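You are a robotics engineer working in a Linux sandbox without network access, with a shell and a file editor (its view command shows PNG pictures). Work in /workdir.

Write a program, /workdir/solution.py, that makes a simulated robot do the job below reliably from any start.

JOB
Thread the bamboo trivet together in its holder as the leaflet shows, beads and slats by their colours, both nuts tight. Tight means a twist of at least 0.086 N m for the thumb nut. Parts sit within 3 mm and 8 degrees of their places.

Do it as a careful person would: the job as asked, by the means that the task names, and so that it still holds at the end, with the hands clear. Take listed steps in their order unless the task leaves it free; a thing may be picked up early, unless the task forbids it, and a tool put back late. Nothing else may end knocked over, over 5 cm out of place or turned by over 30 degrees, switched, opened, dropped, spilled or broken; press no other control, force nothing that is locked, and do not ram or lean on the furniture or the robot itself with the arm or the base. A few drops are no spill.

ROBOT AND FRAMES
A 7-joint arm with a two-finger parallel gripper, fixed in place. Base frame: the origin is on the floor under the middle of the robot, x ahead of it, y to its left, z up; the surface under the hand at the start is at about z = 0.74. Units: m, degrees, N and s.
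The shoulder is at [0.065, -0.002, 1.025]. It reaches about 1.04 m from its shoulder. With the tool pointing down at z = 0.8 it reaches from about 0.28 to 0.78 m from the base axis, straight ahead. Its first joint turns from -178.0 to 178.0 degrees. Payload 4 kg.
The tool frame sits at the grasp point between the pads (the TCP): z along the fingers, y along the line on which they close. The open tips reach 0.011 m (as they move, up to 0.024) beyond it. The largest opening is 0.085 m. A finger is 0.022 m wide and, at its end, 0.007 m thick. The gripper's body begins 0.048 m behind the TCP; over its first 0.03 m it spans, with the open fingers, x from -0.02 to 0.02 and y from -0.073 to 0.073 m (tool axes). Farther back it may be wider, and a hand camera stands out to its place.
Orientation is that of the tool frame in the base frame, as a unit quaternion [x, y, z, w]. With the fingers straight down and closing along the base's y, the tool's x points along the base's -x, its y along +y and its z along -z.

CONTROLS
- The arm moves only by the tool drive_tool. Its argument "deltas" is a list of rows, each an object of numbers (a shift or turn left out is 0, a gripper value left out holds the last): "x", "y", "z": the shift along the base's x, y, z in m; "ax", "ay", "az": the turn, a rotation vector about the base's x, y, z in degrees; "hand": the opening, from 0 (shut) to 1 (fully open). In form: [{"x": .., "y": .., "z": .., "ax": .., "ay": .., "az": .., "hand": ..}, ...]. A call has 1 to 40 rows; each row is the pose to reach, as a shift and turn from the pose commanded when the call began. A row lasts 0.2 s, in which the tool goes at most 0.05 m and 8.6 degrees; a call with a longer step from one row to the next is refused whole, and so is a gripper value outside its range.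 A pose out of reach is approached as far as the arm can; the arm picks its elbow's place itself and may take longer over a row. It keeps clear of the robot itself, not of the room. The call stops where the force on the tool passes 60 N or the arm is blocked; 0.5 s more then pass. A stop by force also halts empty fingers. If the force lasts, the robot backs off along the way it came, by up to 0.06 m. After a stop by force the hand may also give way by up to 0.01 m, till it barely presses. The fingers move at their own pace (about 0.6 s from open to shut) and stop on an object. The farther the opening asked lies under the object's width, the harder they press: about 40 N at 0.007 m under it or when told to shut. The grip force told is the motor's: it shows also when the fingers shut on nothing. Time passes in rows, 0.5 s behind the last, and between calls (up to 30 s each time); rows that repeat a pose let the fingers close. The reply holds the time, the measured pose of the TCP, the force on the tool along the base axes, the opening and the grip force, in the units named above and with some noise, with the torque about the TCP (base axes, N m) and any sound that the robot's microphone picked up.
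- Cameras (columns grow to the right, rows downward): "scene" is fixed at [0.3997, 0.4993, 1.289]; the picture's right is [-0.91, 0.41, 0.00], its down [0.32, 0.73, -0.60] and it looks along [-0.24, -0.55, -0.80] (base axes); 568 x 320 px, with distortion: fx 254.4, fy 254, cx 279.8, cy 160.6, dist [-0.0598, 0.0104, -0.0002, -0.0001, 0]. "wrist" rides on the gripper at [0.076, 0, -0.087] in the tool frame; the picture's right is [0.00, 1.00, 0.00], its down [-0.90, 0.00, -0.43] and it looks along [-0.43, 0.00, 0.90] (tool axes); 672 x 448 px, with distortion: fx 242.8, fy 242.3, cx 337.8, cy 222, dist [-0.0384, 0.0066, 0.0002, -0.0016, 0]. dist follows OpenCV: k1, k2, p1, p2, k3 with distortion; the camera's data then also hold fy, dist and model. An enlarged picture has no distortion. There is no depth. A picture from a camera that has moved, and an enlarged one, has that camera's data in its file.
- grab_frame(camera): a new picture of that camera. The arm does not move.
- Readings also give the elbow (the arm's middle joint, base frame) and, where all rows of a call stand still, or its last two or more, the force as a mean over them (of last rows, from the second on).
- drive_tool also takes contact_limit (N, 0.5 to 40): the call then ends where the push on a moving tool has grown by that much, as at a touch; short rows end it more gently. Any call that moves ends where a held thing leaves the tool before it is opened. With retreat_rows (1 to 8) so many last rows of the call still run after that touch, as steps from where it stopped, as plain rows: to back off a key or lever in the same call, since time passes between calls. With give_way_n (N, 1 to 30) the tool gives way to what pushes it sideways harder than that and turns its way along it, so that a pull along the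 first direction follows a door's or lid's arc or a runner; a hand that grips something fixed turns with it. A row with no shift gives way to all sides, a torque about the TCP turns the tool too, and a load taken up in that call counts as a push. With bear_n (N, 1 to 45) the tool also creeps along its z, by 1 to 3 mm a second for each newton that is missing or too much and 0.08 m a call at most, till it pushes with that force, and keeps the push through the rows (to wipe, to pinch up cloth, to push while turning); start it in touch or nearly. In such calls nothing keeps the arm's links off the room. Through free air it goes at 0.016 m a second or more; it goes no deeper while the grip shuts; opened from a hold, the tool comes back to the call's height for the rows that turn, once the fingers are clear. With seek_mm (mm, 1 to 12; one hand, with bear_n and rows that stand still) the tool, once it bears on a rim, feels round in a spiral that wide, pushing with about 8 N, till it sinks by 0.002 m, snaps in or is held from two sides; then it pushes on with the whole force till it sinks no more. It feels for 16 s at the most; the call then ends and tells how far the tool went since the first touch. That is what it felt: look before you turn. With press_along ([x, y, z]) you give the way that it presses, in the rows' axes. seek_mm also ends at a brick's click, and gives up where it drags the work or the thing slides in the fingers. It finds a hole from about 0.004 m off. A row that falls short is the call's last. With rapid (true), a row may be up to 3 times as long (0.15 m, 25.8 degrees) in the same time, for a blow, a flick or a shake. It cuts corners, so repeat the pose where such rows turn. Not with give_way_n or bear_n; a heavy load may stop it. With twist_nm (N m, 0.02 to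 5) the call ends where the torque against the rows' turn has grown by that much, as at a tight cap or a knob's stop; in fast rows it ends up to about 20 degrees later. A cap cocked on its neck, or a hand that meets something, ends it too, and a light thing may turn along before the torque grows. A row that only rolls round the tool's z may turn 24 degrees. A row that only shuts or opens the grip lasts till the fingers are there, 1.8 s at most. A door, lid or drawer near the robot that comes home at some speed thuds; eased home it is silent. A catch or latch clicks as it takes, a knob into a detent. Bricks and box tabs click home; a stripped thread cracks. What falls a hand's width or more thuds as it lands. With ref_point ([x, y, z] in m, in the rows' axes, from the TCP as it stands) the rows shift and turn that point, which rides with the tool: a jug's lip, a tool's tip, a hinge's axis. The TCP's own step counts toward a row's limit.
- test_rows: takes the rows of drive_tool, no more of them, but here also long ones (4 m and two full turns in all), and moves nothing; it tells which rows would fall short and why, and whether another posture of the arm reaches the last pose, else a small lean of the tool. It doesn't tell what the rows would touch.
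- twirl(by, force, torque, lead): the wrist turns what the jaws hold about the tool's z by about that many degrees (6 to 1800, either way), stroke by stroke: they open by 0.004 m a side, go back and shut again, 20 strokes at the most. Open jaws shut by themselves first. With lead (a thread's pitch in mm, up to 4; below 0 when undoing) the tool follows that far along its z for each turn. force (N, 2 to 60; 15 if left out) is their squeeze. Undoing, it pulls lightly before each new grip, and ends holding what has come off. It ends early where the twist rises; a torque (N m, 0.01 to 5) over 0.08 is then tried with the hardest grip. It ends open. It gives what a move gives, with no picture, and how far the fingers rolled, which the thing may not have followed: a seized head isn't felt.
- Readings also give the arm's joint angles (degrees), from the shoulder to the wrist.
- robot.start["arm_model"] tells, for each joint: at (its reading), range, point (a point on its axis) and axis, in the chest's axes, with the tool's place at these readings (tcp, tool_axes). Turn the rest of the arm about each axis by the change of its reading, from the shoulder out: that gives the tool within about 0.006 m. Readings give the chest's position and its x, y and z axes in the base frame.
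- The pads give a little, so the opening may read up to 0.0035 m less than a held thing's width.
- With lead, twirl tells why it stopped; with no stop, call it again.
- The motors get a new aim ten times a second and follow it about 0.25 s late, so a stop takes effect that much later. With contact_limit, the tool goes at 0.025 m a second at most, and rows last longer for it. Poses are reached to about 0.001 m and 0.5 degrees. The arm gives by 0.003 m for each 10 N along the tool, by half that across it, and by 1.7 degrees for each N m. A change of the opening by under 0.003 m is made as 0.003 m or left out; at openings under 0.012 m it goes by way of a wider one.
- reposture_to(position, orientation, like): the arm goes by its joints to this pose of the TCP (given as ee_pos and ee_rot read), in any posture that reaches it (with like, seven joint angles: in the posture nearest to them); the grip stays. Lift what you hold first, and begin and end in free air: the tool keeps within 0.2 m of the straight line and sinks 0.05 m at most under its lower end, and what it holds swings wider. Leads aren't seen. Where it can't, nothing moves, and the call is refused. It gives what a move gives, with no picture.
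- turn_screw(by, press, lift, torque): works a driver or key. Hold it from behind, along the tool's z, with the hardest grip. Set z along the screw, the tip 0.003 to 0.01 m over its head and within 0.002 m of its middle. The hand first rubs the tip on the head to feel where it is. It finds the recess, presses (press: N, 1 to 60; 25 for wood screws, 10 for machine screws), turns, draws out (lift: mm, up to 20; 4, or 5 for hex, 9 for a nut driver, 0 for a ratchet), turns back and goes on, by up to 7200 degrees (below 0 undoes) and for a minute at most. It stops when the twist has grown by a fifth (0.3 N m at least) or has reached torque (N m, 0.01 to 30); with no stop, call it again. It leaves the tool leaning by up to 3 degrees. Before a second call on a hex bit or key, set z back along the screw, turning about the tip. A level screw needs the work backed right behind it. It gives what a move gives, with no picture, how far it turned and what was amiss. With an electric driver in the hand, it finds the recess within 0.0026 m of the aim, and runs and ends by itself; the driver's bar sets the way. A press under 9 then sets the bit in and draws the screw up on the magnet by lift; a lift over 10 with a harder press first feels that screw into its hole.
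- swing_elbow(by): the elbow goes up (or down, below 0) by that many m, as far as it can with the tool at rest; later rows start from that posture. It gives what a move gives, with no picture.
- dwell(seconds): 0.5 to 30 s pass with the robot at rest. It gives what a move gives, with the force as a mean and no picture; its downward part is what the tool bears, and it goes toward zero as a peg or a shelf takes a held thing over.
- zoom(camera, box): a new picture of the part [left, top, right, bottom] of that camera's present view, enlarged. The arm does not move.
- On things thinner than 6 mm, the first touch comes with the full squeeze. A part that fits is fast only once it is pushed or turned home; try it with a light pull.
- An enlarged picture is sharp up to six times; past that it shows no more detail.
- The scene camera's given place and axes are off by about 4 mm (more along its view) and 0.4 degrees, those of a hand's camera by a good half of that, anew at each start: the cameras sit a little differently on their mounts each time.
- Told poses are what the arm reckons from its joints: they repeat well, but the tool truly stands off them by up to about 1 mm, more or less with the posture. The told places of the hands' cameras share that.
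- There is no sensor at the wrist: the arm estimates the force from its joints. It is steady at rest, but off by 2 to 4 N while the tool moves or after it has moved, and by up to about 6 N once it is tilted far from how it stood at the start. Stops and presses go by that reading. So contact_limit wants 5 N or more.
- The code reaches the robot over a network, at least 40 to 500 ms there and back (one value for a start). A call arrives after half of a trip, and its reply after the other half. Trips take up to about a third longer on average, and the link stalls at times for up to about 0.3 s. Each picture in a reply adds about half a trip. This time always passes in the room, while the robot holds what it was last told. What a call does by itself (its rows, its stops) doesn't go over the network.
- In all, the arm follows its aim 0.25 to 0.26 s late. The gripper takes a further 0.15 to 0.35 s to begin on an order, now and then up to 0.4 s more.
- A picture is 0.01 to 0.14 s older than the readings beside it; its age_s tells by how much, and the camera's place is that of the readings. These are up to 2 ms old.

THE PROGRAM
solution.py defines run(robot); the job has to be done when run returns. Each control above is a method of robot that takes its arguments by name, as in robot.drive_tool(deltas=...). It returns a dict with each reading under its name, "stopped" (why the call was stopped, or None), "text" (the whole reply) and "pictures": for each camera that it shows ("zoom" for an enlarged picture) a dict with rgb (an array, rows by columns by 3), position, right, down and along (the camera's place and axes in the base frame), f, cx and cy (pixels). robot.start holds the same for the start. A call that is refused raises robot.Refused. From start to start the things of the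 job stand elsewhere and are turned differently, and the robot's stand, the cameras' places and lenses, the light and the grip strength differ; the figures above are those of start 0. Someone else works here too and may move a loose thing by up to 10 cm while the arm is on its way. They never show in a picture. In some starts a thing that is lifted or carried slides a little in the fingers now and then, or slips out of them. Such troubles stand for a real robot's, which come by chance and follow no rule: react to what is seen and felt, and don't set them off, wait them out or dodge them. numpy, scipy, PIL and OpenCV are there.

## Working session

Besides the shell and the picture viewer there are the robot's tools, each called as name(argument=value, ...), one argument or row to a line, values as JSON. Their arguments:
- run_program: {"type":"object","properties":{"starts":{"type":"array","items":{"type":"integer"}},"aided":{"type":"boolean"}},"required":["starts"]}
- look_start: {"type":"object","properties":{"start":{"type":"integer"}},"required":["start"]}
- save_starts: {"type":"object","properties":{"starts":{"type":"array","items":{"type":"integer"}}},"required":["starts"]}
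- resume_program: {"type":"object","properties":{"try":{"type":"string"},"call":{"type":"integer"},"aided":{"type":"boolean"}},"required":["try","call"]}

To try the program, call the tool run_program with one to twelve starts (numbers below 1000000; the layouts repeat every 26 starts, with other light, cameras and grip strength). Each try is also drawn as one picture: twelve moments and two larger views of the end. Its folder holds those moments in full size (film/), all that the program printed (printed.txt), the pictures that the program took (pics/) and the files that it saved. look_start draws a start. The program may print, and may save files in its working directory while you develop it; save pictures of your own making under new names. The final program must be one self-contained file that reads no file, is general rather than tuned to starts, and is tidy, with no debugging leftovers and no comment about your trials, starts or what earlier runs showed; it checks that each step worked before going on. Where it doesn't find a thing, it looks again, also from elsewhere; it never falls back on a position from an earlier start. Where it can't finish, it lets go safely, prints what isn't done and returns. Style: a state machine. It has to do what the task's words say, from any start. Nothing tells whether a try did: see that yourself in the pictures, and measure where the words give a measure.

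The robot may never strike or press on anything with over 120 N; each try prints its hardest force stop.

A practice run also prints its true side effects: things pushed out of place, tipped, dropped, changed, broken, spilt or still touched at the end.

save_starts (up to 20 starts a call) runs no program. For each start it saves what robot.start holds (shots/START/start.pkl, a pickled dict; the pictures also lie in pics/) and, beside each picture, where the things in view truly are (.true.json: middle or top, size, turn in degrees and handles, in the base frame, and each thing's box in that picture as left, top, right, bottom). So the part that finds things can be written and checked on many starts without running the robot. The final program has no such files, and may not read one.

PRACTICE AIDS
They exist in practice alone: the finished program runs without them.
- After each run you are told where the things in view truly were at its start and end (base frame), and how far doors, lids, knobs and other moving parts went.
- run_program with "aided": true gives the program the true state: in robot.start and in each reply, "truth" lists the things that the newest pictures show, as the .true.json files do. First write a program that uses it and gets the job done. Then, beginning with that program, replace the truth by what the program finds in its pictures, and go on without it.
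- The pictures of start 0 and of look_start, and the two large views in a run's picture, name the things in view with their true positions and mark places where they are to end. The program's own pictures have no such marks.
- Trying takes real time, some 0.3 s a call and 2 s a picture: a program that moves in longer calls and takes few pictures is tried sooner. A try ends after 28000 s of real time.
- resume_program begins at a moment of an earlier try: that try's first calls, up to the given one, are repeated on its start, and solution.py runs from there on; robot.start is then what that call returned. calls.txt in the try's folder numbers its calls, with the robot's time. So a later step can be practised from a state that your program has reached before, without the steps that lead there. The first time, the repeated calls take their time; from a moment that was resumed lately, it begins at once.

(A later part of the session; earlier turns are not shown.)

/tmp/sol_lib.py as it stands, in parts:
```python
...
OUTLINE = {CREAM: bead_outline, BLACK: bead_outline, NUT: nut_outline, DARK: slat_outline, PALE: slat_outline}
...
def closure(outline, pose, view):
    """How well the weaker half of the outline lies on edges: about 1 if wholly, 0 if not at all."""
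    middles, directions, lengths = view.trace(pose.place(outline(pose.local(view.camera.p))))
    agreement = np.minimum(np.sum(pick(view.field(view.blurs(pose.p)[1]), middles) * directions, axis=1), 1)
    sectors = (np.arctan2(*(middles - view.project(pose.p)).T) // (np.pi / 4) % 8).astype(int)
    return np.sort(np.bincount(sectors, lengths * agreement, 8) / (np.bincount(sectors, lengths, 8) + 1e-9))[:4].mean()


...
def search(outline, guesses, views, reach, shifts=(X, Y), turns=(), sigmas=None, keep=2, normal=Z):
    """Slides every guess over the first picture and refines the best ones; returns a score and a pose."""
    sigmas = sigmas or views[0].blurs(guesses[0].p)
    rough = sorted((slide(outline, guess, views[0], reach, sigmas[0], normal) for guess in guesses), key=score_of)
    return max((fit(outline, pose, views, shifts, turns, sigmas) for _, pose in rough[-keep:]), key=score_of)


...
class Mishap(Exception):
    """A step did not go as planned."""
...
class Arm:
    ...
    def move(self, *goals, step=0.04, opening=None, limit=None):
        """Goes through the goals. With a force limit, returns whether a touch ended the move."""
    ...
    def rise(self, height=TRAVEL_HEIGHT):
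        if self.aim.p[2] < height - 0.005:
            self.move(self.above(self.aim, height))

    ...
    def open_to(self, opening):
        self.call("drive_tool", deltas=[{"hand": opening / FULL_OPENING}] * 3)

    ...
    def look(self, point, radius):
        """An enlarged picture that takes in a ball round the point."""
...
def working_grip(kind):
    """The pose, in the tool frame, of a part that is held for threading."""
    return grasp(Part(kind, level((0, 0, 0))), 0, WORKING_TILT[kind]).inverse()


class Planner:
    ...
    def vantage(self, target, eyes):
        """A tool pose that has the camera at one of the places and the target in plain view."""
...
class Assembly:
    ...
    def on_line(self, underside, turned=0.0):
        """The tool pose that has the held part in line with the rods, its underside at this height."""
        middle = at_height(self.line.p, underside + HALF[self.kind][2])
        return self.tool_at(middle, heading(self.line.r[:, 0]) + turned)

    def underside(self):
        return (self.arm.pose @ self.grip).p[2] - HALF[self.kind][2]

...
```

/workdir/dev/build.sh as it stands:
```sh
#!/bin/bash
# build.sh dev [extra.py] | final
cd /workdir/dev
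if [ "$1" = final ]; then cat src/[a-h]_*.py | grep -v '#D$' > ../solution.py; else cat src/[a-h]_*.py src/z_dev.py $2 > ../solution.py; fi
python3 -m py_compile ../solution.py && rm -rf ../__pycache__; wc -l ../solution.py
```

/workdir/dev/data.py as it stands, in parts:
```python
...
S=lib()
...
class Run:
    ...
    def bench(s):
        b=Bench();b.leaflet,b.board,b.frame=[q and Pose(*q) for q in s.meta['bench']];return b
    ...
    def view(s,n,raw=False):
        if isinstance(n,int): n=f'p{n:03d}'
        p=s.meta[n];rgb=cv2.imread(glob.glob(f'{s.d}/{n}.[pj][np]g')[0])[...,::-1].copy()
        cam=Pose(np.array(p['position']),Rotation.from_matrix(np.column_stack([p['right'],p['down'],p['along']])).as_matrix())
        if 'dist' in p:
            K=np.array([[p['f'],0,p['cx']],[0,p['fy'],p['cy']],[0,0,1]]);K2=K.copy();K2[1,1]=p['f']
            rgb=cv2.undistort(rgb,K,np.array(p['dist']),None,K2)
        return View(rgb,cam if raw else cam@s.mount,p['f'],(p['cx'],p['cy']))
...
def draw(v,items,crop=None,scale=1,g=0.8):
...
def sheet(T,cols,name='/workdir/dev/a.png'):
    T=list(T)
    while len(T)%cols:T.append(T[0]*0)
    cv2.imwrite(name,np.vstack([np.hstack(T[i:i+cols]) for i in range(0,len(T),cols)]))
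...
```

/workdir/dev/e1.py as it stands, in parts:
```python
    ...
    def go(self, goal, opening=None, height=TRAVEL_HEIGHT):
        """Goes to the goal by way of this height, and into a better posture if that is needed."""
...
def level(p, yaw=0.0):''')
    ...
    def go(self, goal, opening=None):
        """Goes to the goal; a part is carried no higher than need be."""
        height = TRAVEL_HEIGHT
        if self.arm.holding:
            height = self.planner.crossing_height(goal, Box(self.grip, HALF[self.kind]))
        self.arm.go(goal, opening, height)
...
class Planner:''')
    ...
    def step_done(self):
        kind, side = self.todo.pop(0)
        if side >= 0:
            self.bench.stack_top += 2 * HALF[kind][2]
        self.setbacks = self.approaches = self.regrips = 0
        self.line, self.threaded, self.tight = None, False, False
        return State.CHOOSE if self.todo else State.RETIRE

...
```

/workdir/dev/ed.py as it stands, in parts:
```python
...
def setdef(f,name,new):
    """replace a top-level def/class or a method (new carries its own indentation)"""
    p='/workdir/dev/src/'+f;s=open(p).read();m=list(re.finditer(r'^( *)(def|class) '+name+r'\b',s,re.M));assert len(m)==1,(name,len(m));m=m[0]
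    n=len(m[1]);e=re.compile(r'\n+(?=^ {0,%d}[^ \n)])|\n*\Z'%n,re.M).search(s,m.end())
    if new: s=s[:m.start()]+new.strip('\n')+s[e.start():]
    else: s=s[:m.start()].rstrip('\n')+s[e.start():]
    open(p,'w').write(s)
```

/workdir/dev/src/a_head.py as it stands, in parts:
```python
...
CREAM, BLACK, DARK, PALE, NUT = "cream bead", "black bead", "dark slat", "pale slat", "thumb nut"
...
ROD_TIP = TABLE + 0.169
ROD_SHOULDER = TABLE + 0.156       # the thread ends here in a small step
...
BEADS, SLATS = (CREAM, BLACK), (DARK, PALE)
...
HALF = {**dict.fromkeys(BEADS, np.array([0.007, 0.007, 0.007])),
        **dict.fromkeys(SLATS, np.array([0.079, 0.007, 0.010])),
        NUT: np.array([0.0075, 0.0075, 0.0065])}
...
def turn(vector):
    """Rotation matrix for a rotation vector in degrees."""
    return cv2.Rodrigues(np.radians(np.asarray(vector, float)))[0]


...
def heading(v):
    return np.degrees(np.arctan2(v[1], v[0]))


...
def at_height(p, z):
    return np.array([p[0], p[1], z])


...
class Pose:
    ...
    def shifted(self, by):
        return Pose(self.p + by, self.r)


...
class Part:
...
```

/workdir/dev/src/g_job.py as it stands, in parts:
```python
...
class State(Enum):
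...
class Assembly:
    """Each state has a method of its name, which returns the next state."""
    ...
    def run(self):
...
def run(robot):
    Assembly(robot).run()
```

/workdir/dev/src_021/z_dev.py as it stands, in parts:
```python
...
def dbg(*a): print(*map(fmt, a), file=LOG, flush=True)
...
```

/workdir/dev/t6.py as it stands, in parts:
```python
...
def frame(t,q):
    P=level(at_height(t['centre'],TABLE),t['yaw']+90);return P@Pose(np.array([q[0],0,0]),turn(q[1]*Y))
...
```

View /workdir/dev/a.png

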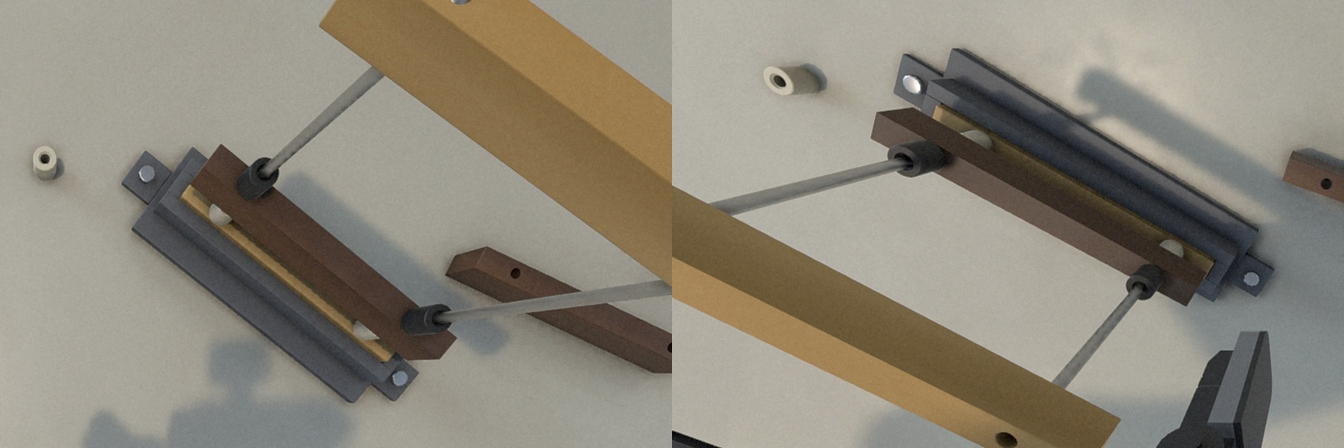

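```bash
cd /workdir/dev && diff -rq src src_021; grep -n "def regrip\|def wiggle\|def shows_at\|def shuts_freely\|def standing_slats" src/*.py; sed -n '/def crossing_height/,/return TRAVEL_HEIGHT/p' src/f_plan.py; ls ../runs | tail -3
```

```text
Files src/a_head.py and src_021/a_head.py differ
Files src/d_find.py and src_021/d_find.py differ
Files src/e_arm.py and src_021/e_arm.py differ
Files src/f_plan.py and src_021/f_plan.py differ
Files src/g_job.py and src_021/g_job.py differ
src/d_find.py:91:def standing_slats(views, bench):
src/d_find.py:146:def shows_at(kind, guesses, view, least):
src/f_plan.py:23:    def shuts_freely(self, width, boxes, margin):
src/g_job.py:335:    def wiggle(self, radius):
src/g_job.py:437:    def regrip(self):
    def crossing_height(self, goal, load):
        """The least height at which the hand and its load, a box in the tool frame, pass freely to a goal."""
        middles, radii = hand_balls(0.04)
        middles, radii = np.vstack([middles, load.spine()]), np.append(radii, np.full(9, 0.01))
        boxes = self.bench.obstacles()
        for height in np.arange(min(self.arm.aim.p[2], goal.p[2]), TRAVEL_HEIGHT, 0.04):
            balls = np.array([pose.place(middles) for pose in self.arm.crossing(goal, height, 0.015)])
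            headroom = balls[..., 2] - radii - TABLE
            room = radii + np.clip(0.25 * headroom, 0.012, 0.035)
            if headroom.min() > 0.03 and all(np.all(box.distance(balls) > room) for box in boxes):
                return height
        return TRAVEL_HEIGHT
021_start5
021_start7
021_start8
```

```bash
cd /workdir/dev && cat > e2.py <<'E'
from ed import *
setdef('d_find.py','shows_at','''
def is_seated(kind, seat, view):
    pose = search(OUTLINE[kind], [seat], [view], 0.005)[1]
    dbg('seat', closure(OUTLINE[kind], pose, view), (pose.p - seat.p) * 1000)  #D
    return closure(OUTLINE[kind], pose, view) > 0.28


def stuck_above(kind, seat, view):
    """The pose of a part that shows on the rods above its seat, or None."""
    hinge = seat.r[:, 1]
    heights = np.arange(seat.p[2] + 0.008, ROD_TIP + HALF[kind][2], 0.003)
    slants, turns = ((-4, 0, 4), [hinge]) if kind in SLATS else ([0], [])
    guesses = [Pose(at_height(seat.p, z), turn(slant * hinge) @ seat.r) for z in heights for slant in slants]
    pose = search(OUTLINE[kind], guesses, [view], 0.002, turns=turns, keep=4)[1]
    dbg('stuck?', closure(OUTLINE[kind], pose, view), (pose.p - seat.p) * 1000)  #D
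    return pose if closure(OUTLINE[kind], pose, view) > 0.35 else None
''')
setdef('g_job.py','check','''
    def check(self):
        """Looks from the side whether the part sits in its place, or else has stuck further up."""
        kind, seat = self.kind, Pose(self.seat, self.bench.frame.r)
        radius, halfway = HALF[kind][0] + 0.015, (ROD_TIP - self.bench.stack_top) / 2
        for sides in ((150, 120, 30), (-30, 30, 0), (-150, 180, 60)):
            eyes = [seat.p + 0.16 * turn(side * Z) @ X + up * Z for up in (0.2, 0.26, 0.32) for side in sides]
            self.go(self.planner.vantage(seat.p, eyes), 0.04)
            if is_seated(kind, seat, self.arm.look(seat.p, radius)):
                return State.TIGHTEN if kind == NUT and not self.tight else self.step_done()
            if kind != NUT and self.regrips < 4:
                stuck = stuck_above(kind, seat, self.arm.look(seat.p + halfway * Z, radius + halfway))
                if stuck:
                    self.part = Part(kind, stuck)
                    return State.REGRIP
        self.line, self.threaded, self.tight = None, False, False
        raise Mishap(f"the {kind} is not on the rods")
''')
E
python3 e2.py
cat > mk.py <<'E'
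"""mk.py <try> <parts done> <STATE> ['extra python'] -> r.py resume hook"""
import sys,pickle,numpy as np
m=pickle.load(open(f'/workdir/runs/{sys.argv[1]}/data.pkl','rb'))
P=lambda q:f'Pose(np.array({np.array(q[0]).tolist()}), np.array({np.array(q[1]).tolist()}))'
open('/workdir/dev/r.py','w').write(f'''
def RESUME(spy):
    st = dict(spy.start)
    if 'arm_model' not in st: st['arm_model'] = {{'point': [[0.06, 0, 0], [0, 0, 0]]}}
    if 'wrist' not in st.get('pictures', {{}}): st['pictures'] = spy.r.grab_frame(camera='wrist')['pictures']
    if 'ee_pos' not in st: st = {{**spy.r.dwell(seconds=.5), **st}}
    spy.start = st; spy.last = dict(st)
    spy.job = job = Assembly(spy); b = job.bench; arm = job.arm
    arm.mount_error = {P(m['mount'])}
    b.leaflet, b.board, b.frame = {', '.join(map(P,m['bench']))}
    for _ in range({sys.argv[2]}): job.step_done()
    job.grip = working_grip(job.kind); job.part = Part(job.kind, level(job.seat))
    job.line = level(at_height(job.seat, ROD_TIP), heading(b.frame.r[:, 0]) - (180 if job.kind in SLATS else 90))
    job.calibrate = lambda: State.{sys.argv[3]}
    {sys.argv[4] if len(sys.argv)>4 else ''}
    job.run()
''')
E
python3 mk.py 021_start4 5 CHECK "job.todo = job.todo[:1]" && ./build.sh dev r.py && python3 t11.py
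```

```text
1567 ../solution.py
0 14 0.3s Ub1[ 56 -38   0]x4w31->0.03/0 Uc1[81 52  0]x-6w31->0.03/0 Cd0[-63  20   8]x-4w31->0.12/0 Cp0[12 20  0]x-4w31->0.12/0 Ut1[ 54 -38   0]x4w31->0.06/0 Ut1[54 52  0]x-6w31->0.04/0
1 13 0.1s Cp0[-65  10  24]x-2w31->0.21/0
2 14 0.2s Cd0[-42  37   0]x-6w31->0.20/0 Cp0[-53  37   0]x-6w31->0.12/0
3 14 0.2s Uc1[-8 52  0]x-8w31->0.12/0 Cd0[-81   0   8]x-0w31->0.08/0 Cp0[-72  10  16]x-2w31->0.20/0
4 no frame
5 14 0.1s Cp0[-58  37   0]x-6w31->0.13/0
6 14 0.3s Cd0[-57  20  16]x-4w31->0.22/0 Cp0[-55  10   0]x-2w31->0.04/0 Cd0[20 10  0]x-2w31->0.05/0 Cp0[10 52  0]x-7w31->0.39/0
7 14 0.2s Cd0[-87   0   8]x-0w31->0.21/0 Cp0[ 69  20 -16]x-4w31->0.16/0
8 14 0.2s Cp0[ 66  37 -16]x-6w31->0.21/0 Ut1[ 82 -38   0]x4w31->0.04/0 Ut1[-98 -38   0]x4w31->0.04/0
9 14 0.1s
10 no frame
11 14 0.2s Cd0[-46  10   0]x-2w31->0.08/0 Ub1[ 74 -38   0]x4w31->0.04/0 Cd0[-54  37   0]x-6w31->0.14/0 Cp0[-26  37   0]x-6w31->0.27/0
12 14 0.2s Ct1[69  0  0]x0w31->0.06/1 Ut1[69 52  0]x-6w31->0.06/0 Ut1[ 20 -38   0]x7w31->0.17/0 Ct1[20  0  0]x3w31->0.17/1
13 14 0.1s Cp0[76  0 -8]x0w31->0.08/0
14 14 0.1s Uc1[70 52  0]x-6w31->0.03/0 Cd0[-54  20   0]x-3w31->0.08/0
15 14 0.2s Cd0[-48  10   0]x-2w31->0.16/0 Cp0[63 20  0]x-3w31->0.09/0
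16 14 0.1s Cp0[-27  10   0]x-2w31->0.18/0
17 14 0.2s Cc1[-14  10   0]x-7w31->0.17/1 Cd0[-58  10   0]x-2w31->0.18/0 Cp0[-48  20   0]x-4w31->0.09/0
18 14 0.2s Cp0[30 37  0]x-6w31->0.26/0
19 14 0.2s Cd0[-73   0   8]x0w31->0.06/0 Cp0[-31  37   0]x-6w31->0.25/0
20 14 0.2s Cd0[-33  20   0]x-4w31->0.12/0 Cp0[-51  20   0]x-4w31->0.09/0 Ut1[-31 -38   0]x4w31->0.05/0 Ut1[-31  52   0]x-6w31->0.05/0
21 14 0.3s Cd0[-77  10   0]x-2w31->0.05/0 Cp0[-45  37   0]x-6w31->0.16/0 Ct0[0 0 0]x-3w31->0.07/0
22 12 0.1s Ud0[-40   0   0]x0w22 Cp0[-34  20   0]x-3w31->0.12/0
23 14 0.2s Cd0[85  0 -8]x-0w31->0.16/0 Cp0[ 4 10  0]x-2w31->0.08/0
24 14 0.2s Cd0[-59  10   0]x-2w31->0.19/0 Cp0[-52  37   0]x-6w31->0.18/0
25 13 0.1s Uc0[-20  37   0]x-6w24 Cp0[-45  37   0]x-6w31->0.15/0
```

resume_program(
  try="021_start4",
  call=178,
  aided=true,
)

```text
start 4: the program ran to its end; ended at 470 s after 66 calls; force stops 0; side effects: none; picture: runs/022_start4/film.png
truly, at the start (base frame, m): cream bead middle [0.68, 0.18, 0.755], turned 0.0 degrees; cream bead middle [0.648, -0.039, 0.747], turned 22.0 degrees; dark slat middle [0.567, -0.461, 0.75], turned -103.0 degrees; black bead middle [0.59, 0.18, 0.755], turned 0.0 degrees; black bead middle [0.443, -0.008, 0.747], turned 84.0 degrees; pale slat middle [0.372, -0.325, 0.75], turned -84.0 degrees; cream bead middle [0.635, 0.18, 0.755], turned 0.0 degrees; cream bead middle [0.507, -0.068, 0.747], turned 18.0 degrees; dark slat middle [0.635, -0.387, 0.75], turned -77.0 degrees; black bead middle [0.545, 0.18, 0.755], turned 0.0 degrees; black bead middle [0.545, 0.13, 0.755], turned 0.0 degrees; pale slat middle [0.776, -0.432, 0.75], turned -2.0 degrees; thumb nut middle [0.581, 0.243, 0.746], turned 148.0 degrees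; thumb nut middle [0.421, 0.134, 0.746], turned 172.0 degrees; bead board middle [0.59, 0.155, 0.747], turned -90.0 degrees; short divider middle [0.509, 0.615, 0.764], turned -90.0 degrees
truly, at the end (base frame, m): cream bead middle [0.54, -0.28, 0.773], turned -27.0 degrees; cream bead middle [0.648, -0.039, 0.747], turned 22.0 degrees; dark slat middle [0.54, -0.225, 0.79], turned -90.0 degrees; black bead middle [0.591, 0.18, 0.755], turned 0.0 degrees; black bead middle [0.539, -0.28, 0.807], turned 112.0 degrees; pale slat middle [0.54, -0.225, 0.824], turned -90.0 degrees; cream bead middle [0.54, -0.17, 0.773], turned -23.0 degrees; cream bead middle [0.507, -0.068, 0.747], turned 18.0 degrees; dark slat middle [0.635, -0.387, 0.75], turned -77.0 degrees; black bead middle [0.54, -0.17, 0.807], turned -18.0 degrees; black bead middle [0.546, 0.13, 0.755], turned 0.0 degrees; pale slat middle [0.776, -0.432, 0.75], turned -2.0 degrees; thumb nut middle [0.581, 0.243, 0.746], turned 148.0 degrees; thumb nut middle [0.421, 0.134, 0.746], turned 172.0 degrees; trivet frame middle [0.54, -0.225, 0.827], turned -90.0 degrees
check: the pale slat is not on the rods
The trivet is threaded and both nuts are tight.
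```

```bash
cd /workdir/dev && grep -v "zoom$" ../runs/022_start4/log.txt | cut -c1-170 | head -120
```

```text
STATE CALIBRATE [('pale slat', 0)]
STATE CHECK [('pale slat', 0)]
  #1 367.1 drive 21 [370.8, -169.0, 994.2] [37.4, 20.0, -0.3] F [0.6, 2.4, 1.8] w 0.04 0.1 q [-44, 7, 1, 113, -23, 59, 95]
  #2 368.4 drive 3 [371.1, -168.9, 914.9] [37.4, 20.1, 0.0] F [1.7, 2.6, 2.8] w 0.04 0.1 q [-45, 14, 0, 121, -28, 45, 104]
seat 0.009422 [ 3.47 -2.14  0.  ]
stuck? 0.0127 [-3.26  0.75 11.  ]
  #5 370.9 drive 3 [371.1, -168.7, 994.4] [37.4, 19.9, -0.1] F [0.9, 3.5, 2.4] w 0.04 0.1 q [-44, 7, 1, 112, -23, 59, 95]
  #6 374 drive 11 [618.2, -346.3, 993.6] [33.9, 0.1, 0.1] F [0.3, 2.9, 1.9] w 0.04 0 q [-30, 54, 7, 28, -6, 96, 67]
  #7 375.3 drive 3 [617.9, -346.6, 935.4] [33.9, -0.3, -0.2] F [0.5, 1.8, 1.6] w 0.04 0.1 q [-29, 54, 7, 39, -5, 86, 68]
seat 0.05708 [ 6.62 -1.4   0.  ]
stuck? 0.01506 [ 3.19 -1.42 14.  ]
  #10 377.9 drive 3 [618.6, -346.6, 994.3] [33.9, -0.1, -0.1] F [1.4, 1.8, 2.0] w 0.04 0.2 q [-30, 55, 6, 28, -5, 97, 67]
  #11 381.4 drive 14 [372.2, -277.3, 993.9] [-41.6, 20.1, 0.5] F [2.8, 1.1, 2.8] w 0.04 0 q [-23, 5, 20, 115, -4, 39, 5]
  #12 382.7 drive 3 [371.5, -277.1, 914.7] [-41.4, 19.9, -0.2] F [0.8, 2.0, 1.9] w 0.04 0.1 q [-26, 13, 18, 124, -11, 23, 11]
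seat 0.02935 [ 3.98 -3.62  0.  ]
stuck? 0.01202 [-0.99  0.81  8.  ]
MISHAP the pale slat is not on the rods
STATE RECOVER [('pale slat', 0)]
  #15 385.6 dwell 0 [371.6, -277.1, 914.7] [-41.4, 19.9, -0.2] F [0.7, 2.1, 1.9] w 0.04 0.2 q [-26, 13, 18, 124, -11, 23, 11]
  #16 387.6 drive 6 [372.0, -276.7, 954.9] [-41.4, 19.9, -0.2] F [0.7, 2.1, 3.0] w 0.04 0.1 q [-23, 8, 20, 120, -6, 32, 7]
  #17 388.7 drive 2 [372.5, -276.7, 993.7] [-41.4, 20.0, -0.2] F [-0.1, 1.6, 2.2] w 0.04 0.1 q [-22, 5, 21, 115, -3, 39, 3]
STATE SURVEY [('pale slat', 0)]
  #18 393.7 drive 17 [622.5, 144.6, 1075.8] [15.2, 52.0, -0.3] F [0.1, 3.0, 3.8] w 0.0853 0.1 q [4, 10, -11, 112, 17, 4, -15]
  #19 grab_frame
  #20 397.9 drive 10 [412.0, 139.0, 1096.0] [-0.0, 5.0, 0.0] F [2.2, 2.4, 2.0] w 0.0853 0 q [9, 6, -15, 91, 3, 78, -25]
  #25 401.7 drive 9 [629.3, 139.1, 1077.4] [0.0, 24.7, 0.1] F [0.9, 3.3, 1.5] w 0.0853 0.1 q [9, 21, -11, 79, 14, 56, -25]
  #30 407.4 drive 18 [627.7, -400.9, 1077.4] [0.0, 24.8, 0.2] F [0.3, 2.2, 3.6] w 0.0853 0.1 q [-46, 42, -10, 44, -9, 74, 40]
  #35 411.2 drive 9 [412.1, -400.7, 1095.4] [0.1, 5.2, -0.0] F [0.1, 2.0, 1.9] w 0.0853 0 q [-54, 28, -5, 59, -1, 88, 49]
frame [ 0.54 -0.22  0.77] 90.03 <dark slat [635.5, -386.1, 750.0] t0 h104 s0.92> <pale slat [372.3, -324.7, 750.0] t0 h96 s0.85> <pale slat [777.0, -431.0, 750.0] t0 h-2 
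STATE CHOOSE [('pale slat', 0)]
chosen <pale slat [372.3, -324.7, 750.0] t0 h96 s0.85> [-84.03  -0.    -0.  ] 0.031
STATE APPROACH [('pale slat', 0)]
  #40 428.5 drive 15 [372.3, -325.3, 994.0] [-84.2, -0.2, 0.0] F [2.6, 3.5, 1.2] w 0.0308 0 q [-39, 21, 10, 89, -4, 69, -33]
  #41 430.4 drive 6 [372.3, -324.5, 806.9] [-84.1, 0.2, -0.0] F [0.5, 2.6, 2.9] w 0.0308 0 q [-40, 36, 8, 104, -8, 39, -30]
  #42 zoom ('pale slat', [0.372, -0.325, 0.75], -84.0, 0)
again <pale slat [374.2, -323.9, 750.0] t0 h96 s0.92>
STATE TAKE [('pale slat', 0)]
  #43 431.9 drive 2 [374.7, -323.6, 789.0] [-84.1, 0.2, -0.0] F [0.1, 0.7, 1.8] w 0.0308 0 q [-40, 39, 8, 104, -8, 36, -30]
  #44 433.9 drive 6 [374.8, -323.8, 766.9] [-84.1, 0.2, -0.0] F [1.4, 2.0, 3.4] w 0.0308 0 q [-40, 41, 7, 105, -9, 33, -29]
  #45 435.6 drive 3 [374.8, -324.0, 767.0] [-84.1, 0.2, -0.0] F [1.4, 2.0, 4.1] w 0.014 42 q [-40, 41, 7, 105, -9, 33, -29]
  #46 437.1 drive 4 [374.0, -324.3, 807.5] [-84.1, 0.2, -0.0] F [1.2, 2.0, 1.0] w 0.014 41.4 q [-41, 36, 7, 104, -7, 39, -31]
STATE ALIGN [('pale slat', 0)]
  #47 438.8 drive 4 [374.2, -324.4, 887.0] [-84.1, 0.2, -0.0] F [2.2, 2.4, 0.9] w 0.014 41.5 q [-39, 29, 9, 99, -5, 51, -32]
  #48 441.3 drive 9 [541.9, -223.6, 994.0] [-89.8, -0.4, 0.1] F [1.1, 2.0, 1.1] w 0.014 42.2 q [-19, 32, 10, 71, -6, 76, -60]
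  #49 zoom ('pale slat', [0.542, -0.224, 0.978], -90.0, 0)
held 0.7573 [-0.73 -2.05 15.59] 0.4279
  #50 zoom ('pale slat', [0.542, -0.224, 0.978], -90.0, 0)
  #51 zoom ('pale slat', [0.542, -0.224, 0.977], -90.0, 0)
held 0.965 [-0.8  -1.61 15.99] 0.0205
  #52 444.5 drive 5 [522.3, -114.0, 947.3] [-89.8, -0.1, -0.1] F [0.5, 3.2, 0.4] w 0.014 41.8 q [-7, 27, 9, 89, -5, 63, -71]
  #53 zoom ('pale slat', [0.522, -0.115, 0.93], -90.0, 0)
rod 0.7026 [-0.01  0.03  0.  ]
  #54 446.4 drive 4 [522.3, -224.4, 946.7] [-90.0, -0.1, -0.1] F [1.0, 2.0, 0.8] w 0.014 41.5 q [-20, 32, 9, 81, -5, 67, -59]
  #55 zoom ('pale slat', [0.522, -0.225, 0.93], -90.0, 0)
rod 0.8117 [0.02 0.19 0.  ]
  #56 448.3 drive 4 [540.5, -223.7, 938.0] [-89.8, -0.1, -0.1] F [2.1, 1.8, 1.7] w 0.014 41.4 q [-19, 35, 9, 78, -5, 67, -60]
STATE THREAD [('pale slat', 0)]
  #57 454 drive 25 [540.1, -224.1, 855.0] [-89.8, -0.1, -0.1] F [1.4, 1.6, 3.1] w 0.014 41.9 q [-20, 40, 8, 84, -7, 55, -59]
  #58 455.8 drive 5 [540.1, -223.7, 841.1] [-89.8, -0.1, -0.1] F [2.4, 0.8, 3.5] w 0.014 42 q [-20, 41, 8, 85, -7, 53, -59]
let go 0.1123
  #59 457.4 drive 3 [540.1, -223.7, 841.1] [-90.3, -0.1, -0.1] F [0.7, 2.4, 3.5] w 0.0257 0.1 q [-19, 41, 8, 85, -7, 53, -59]
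  #60 459.3 drive 5 [539.7, -224.0, 994.4] [-90.3, -0.1, -0.1] F [2.0, 2.9, 2.3] w 0.0257 0 q [-19, 32, 10, 72, -5, 76, -60]
STATE CHECK [('pale slat', 0)]
  #61 464.6 drive 21 [370.9, -168.8, 994.0] [37.3, 20.2, -0.0] F [0.9, 2.0, 0.8] w 0.0397 0 q [-52, 7, -7, 112, -22, 59, 94]
  #62 465.9 drive 3 [371.2, -168.2, 915.0] [37.2, 20.2, 0.1] F [0.5, 2.4, 2.4] w 0.0397 0.1 q [-55, 15, -11, 121, -25, 43, 100]
seat 0.8376 [-1.42 -1.72  0.  ]
STATE RETIRE []
  #64 467.6 drive 3 [371.6, -168.6, 994.1] [37.3, 20.1, -0.1] F [0.5, 3.6, 2.5] w 0.0397 0.1 q [-54, 7, -9, 112, -21, 59, 93]
  #65 469.9 drive 8 [372.6, -223.2, 1024.0] [0.0, 25.1, 0.1] F [0.3, 3.4, 0.8] w 0.0397 0.2 q [-56, 1, -4, 115, -25, 50, 65]
```

```bash
cd /workdir/dev && python3 lg.py 021_start4 154 163 170; python3 - <<'E'
from data import *
S.dbg=print
r=Run('021_start4');b=r.bench()
seat=Pose(at_height(b.frame.p,.824),b.frame.r)
for n in (180,183): print(stuck_above(PALE,seat,r.view(n)))
E
```

```text
#154 316.2 drive 9 [376.0 -117.3 897.9] [45.6 19.9 -0.1] F [0.8 3.3 2.9] w 0.04 0 q [-48 15 -11 125 -26 39 103]
#155 zoom
seat 0.6135 0.5001 [-1.22 -0.86  0.  ]
STATE CHOOSE [(pale slat 0)]
chosen <pale slat [372.4 -324.8 750.0] t0 h96 s0.86> [-83.97  -0.    -0.  ] 0.031
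STATE APPROACH [(pale slat 0)]
#156 322 drive 21 [372.6 -325.5 807.2] [-84.1 -0.2 0.2] F [1.3 2.3 3.9] w 0.0313 0.1 q [-24 40 33 104 -31 44 -9]
#157 zoom (pale slat [0.372 -0.325 0.75] -84.0 0)
again <pale slat [373.9 -324.1 750.0] t0 h96 s0.92>
STATE TAKE [(pale slat 0)]
#158 323.6 drive 2 [373.6 -324.1 788.5] [-84.0 -0.2 0.1] F [0.7 3.4 2.6] w 0.0313 0.1 q [-25 42 32 105 -32 42 -8]
#159 325.5 drive 6 [373.8 -324.1 766.3] [-84.0 0.2 -0.1] F [0.4 2.7 3.7] w 0.0313 0 q [-25 44 30 106 -34 38 -7]
#160 327.2 drive 3 [373.9 -324.0 766.5] [-84.0 0.2 -0.1] F [0.3 3.1 5.2] w 0.014 41.9 q [-25 44 30 106 -34 38 -7]
#161 328.7 drive 4 [374.0 -324.2 807.7] [-84.0 0.2 -0.0] F [1.6 2.3 2.6] w 0.014 41.4 q [-23 40 33 105 -30 44 -10]
STATE ALIGN [(pale slat 0)]
#162 331.6 drive 11 [541.5 -222.9 994.4] [-90.3 -0.0 0.2] F [0.4 1.1 0.3] w 0.014 41.9 q [-2 35 41 72 -23 79 -47]
#163 zoom (pale slat [0.541 -0.224 0.978] -90.0 0)
held 0.7627 [ 0.05 -1.79 16.46] 0.1215
stuck? 0.3109587944078204 [ 1.   -0.51 77.  ]
None
stuck? 0.7301519725419646 [-3.88 -0.99 77.  ]
Pose(p=array([ 0.54, -0.22,  0.9 ]), r=array([[-0.  , -1.  , -0.  ],
       [ 1.  , -0.  ,  0.07],
       [-0.07, -0.  ,  1.  ]]))
```

```bash
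cd /workdir/dev && cat > s3.py <<'E'
def SETUP(job):
    job.todo = [job.todo[3], job.todo[4], job.todo[2]]
    thread = job.thread
    def bad():
        if job.regrips: return thread()
        off = .0013 * X
        job.arm.move(job.on_line(ROD_TIP - .006), step=.003, limit=6)
        job.arm.move(job.on_line(ROD_TIP - .007, 1).shifted(2 * off), job.on_line(ROD_SHOULDER - .012, 1).shifted(2 * off), step=.003, limit=6)
        dbg('deliberate', job.underside())
        job.threaded = True; job.arm.open_to(.026); job.arm.rise()
        return State.CHECK
    job.thread = bad
E
./build.sh dev s3.py
```

```text
1563 ../solution.py
```

run_program(
  starts=[9,13,15,16],
  aided=true,
)

```text
start 9: the program ran to its end; ended at 272 s after 134 calls; force stops 0; side effects: none; picture: runs/023_start9/film.png
truly, at the start (base frame, m): cream bead middle [0.715, 0.125, 0.747], turned -68.0 degrees; cream bead middle [0.613, 0.011, 0.747], turned 37.0 degrees; dark slat middle [0.549, -0.409, 0.75], turned -82.0 degrees; black bead middle [0.59, 0.23, 0.755], turned 0.0 degrees; black bead middle [0.647, 0.09, 0.747], turned 55.0 degrees; pale slat middle [0.453, -0.397, 0.75], turned -89.0 degrees; cream bead middle [0.635, 0.23, 0.755], turned 0.0 degrees; cream bead middle [0.562, 0.11, 0.747], turned 155.0 degrees; dark slat middle [0.605, -0.387, 0.75], turned 85.0 degrees; black bead middle [0.48, 0.276, 0.747], turned 144.0 degrees; black bead middle [0.424, 0.008, 0.747], turned -152.0 degrees; pale slat middle [0.629, -0.184, 0.75], turned 116.0 degrees; thumb nut middle [0.5, 0.23, 0.754], turned 0.0 degrees; thumb nut middle [0.374, 0.117, 0.746], turned 18.0 degrees; bead board middle [0.59, 0.205, 0.747], turned -90.0 degrees; trivet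 frame middle [0.54, -0.175, 0.827], turned -90.0 degrees
truly, at the end (base frame, m): cream bead middle [0.715, 0.125, 0.747], turned -68.0 degrees; cream bead middle [0.613, 0.011, 0.747], turned 37.0 degrees; dark slat middle [0.549, -0.409, 0.75], turned -82.0 degrees; black bead middle [0.59, 0.23, 0.755], turned 0.0 degrees; black bead middle [0.54, -0.229, 0.773], turned 25.0 degrees; pale slat middle [0.453, -0.397, 0.75], turned -89.0 degrees; cream bead middle [0.635, 0.23, 0.755], turned 0.0 degrees; cream bead middle [0.562, 0.11, 0.747], turned 155.0 degrees; dark slat middle [0.54, -0.174, 0.906], turned 90.0 degrees; black bead middle [0.48, 0.276, 0.747], turned 144.0 degrees; black bead middle [0.54, -0.12, 0.773], turned -90.0 degrees; pale slat middle [0.629, -0.184, 0.75], turned 116.0 degrees; thumb nut middle [0.5, 0.23, 0.754], turned 0.0 degrees; thumb nut middle [0.374, 0.117, 0.746], turned 18.0 degrees; trivet frame middle [0.54, -0.175, 0.827], turned -90.0 degrees
The trivet is threaded and both nuts are tight.

start 13: the program ran to its end; ended at 188 s after 103 calls; force stops 0; side effects: none; picture: runs/023_start13/film.png
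truly, at the start (base frame, m): cream bead middle [0.696, 0.179, 0.755], turned 95.0 degrees; cream bead middle [0.676, 0.127, 0.755], turned 41.0 degrees; dark slat middle [0.557, -0.383, 0.75], turned -73.0 degrees; black bead middle [0.639, 0.213, 0.755], turned 163.0 degrees; black bead middle [0.593, 0.173, 0.755], turned -24.0 degrees; pale slat middle [0.47, -0.345, 0.75], turned -91.0 degrees; cream bead middle [0.694, 0.396, 0.747], turned 126.0 degrees; cream bead middle [0.633, 0.128, 0.755], turned -27.0 degrees; dark slat middle [0.622, -0.34, 0.75], turned 89.0 degrees; black bead middle [0.537, 0.263, 0.755], turned -168.0 degrees; black bead middle [0.536, 0.179, 0.755], turned -115.0 degrees; pale slat middle [0.751, -0.276, 0.75], turned 54.0 degrees; thumb nut middle [0.339, 0.216, 0.746], turned -53.0 degrees; thumb nut middle [0.496, 0.303, 0.746], turned 51.0 degrees; trivet frame middle [0.54, -0.125, 0.827], turned -90.0 degrees; bead board middle [0.604, 0.171, 0.747], turned -117.0 degrees
truly, at the end (base frame, m): cream bead middle [0.696, 0.179, 0.755], turned 95.0 degrees; cream bead middle [0.676, 0.127, 0.755], turned 41.0 degrees; dark slat middle [0.54, -0.125, 0.79], turned -90.0 degrees; black bead middle [0.54, -0.07, 0.773], turned 147.0 degrees; black bead middle [0.54, -0.18, 0.773], turned -59.0 degrees; pale slat middle [0.47, -0.345, 0.75], turned -91.0 degrees; cream bead middle [0.694, 0.396, 0.747], turned 126.0 degrees; cream bead middle [0.633, 0.128, 0.755], turned -27.0 degrees; dark slat middle [0.622, -0.34, 0.75], turned 89.0 degrees; black bead middle [0.537, 0.263, 0.755], turned -168.0 degrees; black bead middle [0.536, 0.179, 0.755], turned -115.0 degrees; pale slat middle [0.751, -0.276, 0.75], turned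 54.0 degrees; thumb nut middle [0.339, 0.216, 0.746], turned -53.0 degrees; thumb nut middle [0.496, 0.303, 0.746], turned 51.0 degrees; trivet frame middle [0.54, -0.125, 0.827], turned -90.0 degrees
The trivet is threaded and both nuts are tight.

start 15: the program ran to its end; ended at 188 s after 104 calls; force stops 0; side effects: none; picture: runs/023_start15/film.png
truly, at the start (base frame, m): cream bead middle [0.647, 0.183, 0.755], turned -17.0 degrees; cream bead middle [0.74, 0.116, 0.747], turned -29.0 degrees; dark slat middle [0.556, -0.402, 0.75], turned -104.0 degrees; black bead middle [0.561, 0.209, 0.755], turned -17.0 degrees; black bead middle [0.523, 0.05, 0.747], turned -48.0 degrees; pale slat middle [0.382, -0.448, 0.75], turned 116.0 degrees; cream bead middle [0.604, 0.196, 0.755], turned -17.0 degrees; cream bead middle [0.572, -0.067, 0.747], turned 155.0 degrees; dark slat middle [0.608, -0.479, 0.75], turned -89.0 degrees; black bead middle [0.516, 0.238, 0.755], turned 106.0 degrees; black bead middle [0.49, 0.167, 0.755], turned -108.0 degrees; pale slat middle [0.709, -0.386, 0.75], turned 32.0 degrees; thumb nut middle [0.457, 0.254, 0.754], turned 89.0 degrees; thumb nut middle [0.463, 0.205, 0.754], turned 83.0 degrees; trivet frame middle [0.54, -0.225, 0.827], turned -90.0 degrees
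truly, at the end (base frame, m): cream bead middle [0.647, 0.183, 0.755], turned -17.0 degrees; cream bead middle [0.74, 0.116, 0.747], turned -29.0 degrees; dark slat middle [0.54, -0.225, 0.902], turned -90.0 degrees; black bead middle [0.54, -0.17, 0.773], turned -25.0 degrees; black bead middle [0.54, -0.28, 0.773], turned -45.0 degrees; pale slat middle [0.382, -0.448, 0.75], turned 116.0 degrees; cream bead middle [0.604, 0.196, 0.755], turned -17.0 degrees; cream bead middle [0.572, -0.067, 0.747], turned 155.0 degrees; dark slat middle [0.608, -0.479, 0.75], turned -89.0 degrees; black bead middle [0.516, 0.238, 0.755], turned 106.0 degrees; black bead middle [0.49, 0.167, 0.755], turned -108.0 degrees; pale slat middle [0.709, -0.386, 0.75], turned 32.0 degrees; thumb nut middle [0.457, 0.254, 0.754], turned 89.0 degrees; thumb nut middle [0.463, 0.205, 0.754], turned 83.0 degrees; trivet frame middle [0.54, -0.225, 0.827], turned -90.0 degrees
The trivet is threaded and both nuts are tight.

start 16: the program ran to its end; ended at 152 s after 98 calls; force stops 0; side effects: none; picture: runs/023_start16/film.png
truly, at the start (base frame, m): cream bead middle [0.92, 0.151, 0.747], turned -153.0 degrees; cream bead middle [0.718, 0.201, 0.755], turned 155.0 degrees; dark slat middle [0.59, -0.363, 0.75], turned -87.0 degrees; black bead middle [0.544, 0.146, 0.747], turned 103.0 degrees; pale slat middle [0.494, -0.101, 0.75], turned 110.0 degrees; cream bead middle [0.685, 0.28, 0.755], turned 0.0 degrees; cream bead middle [0.788, 0.048, 0.747], turned 159.0 degrees; dark slat middle [0.515, -0.347, 0.75], turned -62.0 degrees; black bead middle [0.595, 0.28, 0.755], turned 0.0 degrees; black bead middle [0.565, 0.037, 0.747], turned -74.0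 degrees; pale slat middle [0.678, -0.439, 0.75], turned 118.0 degrees; thumb nut middle [0.494, 0.295, 0.746], turned 28.0 degrees; thumb nut middle [0.55, 0.23, 0.754], turned 0.0 degrees; bead board middle [0.64, 0.255, 0.747], turned -90.0 degrees; trivet frame middle [0.59, -0.125, 0.827], turned -90.0 degrees
truly, at the end (base frame, m): cream bead middle [0.718, 0.201, 0.755], turned 155.0 degrees; dark slat middle [0.59, -0.363, 0.75], turned -87.0 degrees; black bead middle [0.59, -0.07, 0.773], turned -26.0 degrees; black bead middle [0.544, 0.146, 0.747], turned 103.0 degrees; pale slat middle [0.494, -0.101, 0.75], turned 110.0 degrees; cream bead middle [0.685, 0.28, 0.755], turned 0.0 degrees; cream bead middle [0.788, 0.048, 0.747], turned 159.0 degrees; dark slat middle [0.59, -0.125, 0.79], turned -91.0 degrees; black bead middle [0.595, 0.28, 0.755], turned 0.0 degrees; black bead middle [0.59, -0.18, 0.773], turned -88.0 degrees; pale slat middle [0.678, -0.439, 0.75], turned 118.0 degrees; thumb nut middle [0.494, 0.295, 0.746], turned 28.0 degrees; thumb nut middle [0.55, 0.23, 0.754], turned 0.0 degrees; trivet frame middle [0.59, -0.125, 0.827], turned -90.0 degrees
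The trivet is threaded and both nuts are tight.
```

```bash
cd /workdir/dev && for s in 9 13 15 16; do echo == $s; grep -E "^(STATE (CHECK|REGRIP|THREAD)|seat|stuck|deliberate|caught|let go|MISHAP)" ../runs/023_start$s/log.txt | cut -c1-70 | tr '\n' ';'; echo; done; tail -22 ../runs/023_start9/log.txt | cut -c1-140
```

```text
== 9
STATE THREAD [('black bead', -1)];deliberate 0.8956;STATE CHECK [('black bead', -1)];seat 0.4919 [-0.66 -1.14  0.  ];STATE THREAD [('black bead', 1)];deliberate 0.8841;STATE CHECK [('black bead', 1)];seat 0.4746 [ 0.37 -2.85  0.  ];STATE THREAD [('dark slat', 0)];deliberate 0.8989;STATE CHECK [('dark slat', 0)];seat 0.3316 [-7.95  1.89  0.  ];
== 13
STATE THREAD [('black bead', -1)];deliberate 0.8961;STATE CHECK [('black bead', -1)];seat 0.442 [0.53 1.32 0.  ];STATE THREAD [('black bead', 1)];deliberate 0.8967;STATE CHECK [('black bead', 1)];seat 0.4626 [-1.55 -1.72  0.  ];STATE THREAD [('dark slat', 0)];deliberate 0.8956;STATE CHECK [('dark slat', 0)];seat 0.7647 [ 0.93 -0.34  0.  ];
== 15
STATE THREAD [('black bead', -1)];deliberate 0.8957;STATE CHECK [('black bead', -1)];seat 0.5096 [0.35 0.65 0.  ];STATE THREAD [('black bead', 1)];deliberate 0.8954;STATE CHECK [('black bead', 1)];seat 0.5204 [0.76 1.14 0.  ];STATE THREAD [('dark slat', 0)];deliberate 0.8919;STATE CHECK [('dark slat', 0)];seat 0.3761 [-7.39  3.09  0.  ];
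== 16
STATE THREAD [('black bead', -1)];deliberate 0.896;STATE CHECK [('black bead', -1)];seat 0.498 [-0.03 -1.78  0.  ];STATE THREAD [('black bead', 1)];deliberate 0.8969;STATE CHECK [('black bead', 1)];seat 0.4786 [-0.67 -1.67  0.  ];STATE THREAD [('dark slat', 0)];deliberate 0.8968;STATE CHECK [('dark slat', 0)];seat 0.8808 [ 1.57 -0.06  0.  ];
held 0.8932 [ 0.75  0.93 14.68] 1.371
  #121 246.7 drive 5 [523.3, -62.4, 946.0] [-89.8, -1.1, 0.1] F [0.9, -0.1, -0.6] w 0.014 29.8 q [8, 27, 25, 91, -14, 64, -69]
  #122 zoom ('dark slat', [0.523, -0.062, 0.929], 90.0, 1)
rod 0.7309 [-1.07 -1.95  0.  ]
  #123 249.3 drive 4 [522.8, -172.7, 945.6] [-90.2, -1.2, -0.2] F [0.2, 2.5, -0.2] w 0.014 29.8 q [-4, 31, 26, 85, -15, 67, -56]
  #124 zoom ('dark slat', [0.523, -0.172, 0.928], 90.0, 1)
rod 0.7677 [-1.36 -2.09  0.  ]
  #125 251.6 drive 4 [540.1, -174.5, 936.9] [-90.2, -1.1, -0.2] F [0.5, 1.2, 2.3] w 0.014 30.1 q [-5, 34, 25, 82, -16, 67, -56]
STATE THREAD [('dark slat', 0)]
  #126 253.5 drive 5 [540.5, -175.0, 928.0] [-90.2, -1.2, -0.2] F [0.5, 1.8, 1.7] w 0.014 30.3 q [-5, 34, 25, 83, -16, 66, -56]
  #127 255.5 drive 9 [542.6, -174.9, 923.6] [-89.2, -1.3, 0.3] F [0.3, 1.5, 1.4] w 0.014 29.9 q [-5, 34, 25, 83, -17, 65, -55] stopped in ro
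deliberate 0.8989
  #128 257.4 drive 3 [542.6, -174.9, 923.6] [-89.2, -1.3, 0.3] F [0.5, 1.4, 0.4] w 0.026 0 q [-5, 34, 25, 83, -17, 65, -55]
  #129 258.9 drive 3 [542.9, -174.7, 993.8] [-89.1, -1.4, 0.1] F [1.5, 1.3, -0.1] w 0.026 0.1 q [-5, 31, 26, 75, -15, 76, -57]
STATE CHECK [('dark slat', 0)]
  #130 264.8 drive 22 [369.7, -124.1, 993.8] [44.3, 20.0, -0.1] F [0.4, 0.2, 0.2] w 0.04 0.1 q [-29, 4, 12, 116, -24, 60, 98]
  #131 266.5 drive 4 [369.4, -123.8, 880.4] [44.5, 19.9, -0.2] F [1.0, -0.5, 0.4] w 0.04 0.1 q [-32, 16, 9, 127, -36, 39, 115]
  #132 zoom
seat 0.3316 [-7.95  1.89  0.  ]
STATE RETIRE []
  #133 268.9 drive 4 [369.4, -123.6, 993.8] [44.4, 19.8, -0.3] F [-0.6, 0.0, -0.2] w 0.04 0.1 q [-29, 4, 11, 116, -24, 59, 97]
  #134 271.6 drive 9 [368.6, -175.1, 1023.9] [-0.0, 25.0, 0.0] F [0.9, 0.3, -0.6] w 0.04 0 q [-30, -4, 12, 121, -21, 47, 56]
```

```bash
cd /workdir/dev && time python3 t14.py 021 2>&1 | grep -E "^(clos|off)"; python3 - <<'E'
from data import *
S.dbg=lambda *a:0
T=[]
for s,n in ((9,132),(15,102)):
    r=Run(f'023_start{s}');b=r.bench();seat=Pose(at_height(b.frame.p,.79),b.frame.r);v=r.view(n)
    p=search(slat_outline,[seat],[v],.005)[1];T.append(draw(v,[(slat_outline,p)]))
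sheet(T,2)
E
```

```text
clos false black bead 48 [-0.09 -0.06 -0.03  0.01  0.1   0.14  0.18] 8#273 11#183
clos false cream bead 48 [-0.12 -0.08 -0.05 -0.    0.13  0.14  0.18] 3#191 1#209
clos false dark slat 24 [-0.05 -0.04 -0.01  0.04  0.1   0.11  0.13] 8#230 3#256
clos false pale slat 25 [-0.09 -0.03  0.01  0.06  0.14  0.17  0.17] 5#414 11#204
clos false thumb nut 24 [-0.05 -0.03 -0.02  0.02  0.2   0.21  0.24] 2#363 17#367
clos true black bead 48 [0.35 0.41 0.45 0.49 0.53 0.55 0.56] 1#115 4#304
clos true cream bead 48 [0.36 0.41 0.43 0.49 0.56 0.57 0.57] 17#43 8#186
clos true dark slat 24 [0.41 0.45 0.55 0.69 0.82 0.86 0.87] 17#87 14#263
clos true pale slat 25 [0.04 0.04 0.78 0.87 0.91 0.92 0.94] 4#180 7#176
clos true thumb nut 24 [0.58 0.59 0.6  0.65 0.72 0.74 0.75] 1#361 11#436
off 169 [0.13 0.41 0.66 1.77 3.35 4.11 6.57] 10#176 4#183
real	0m12.474s
user	0m22.005s
sys	0m2.006s
```

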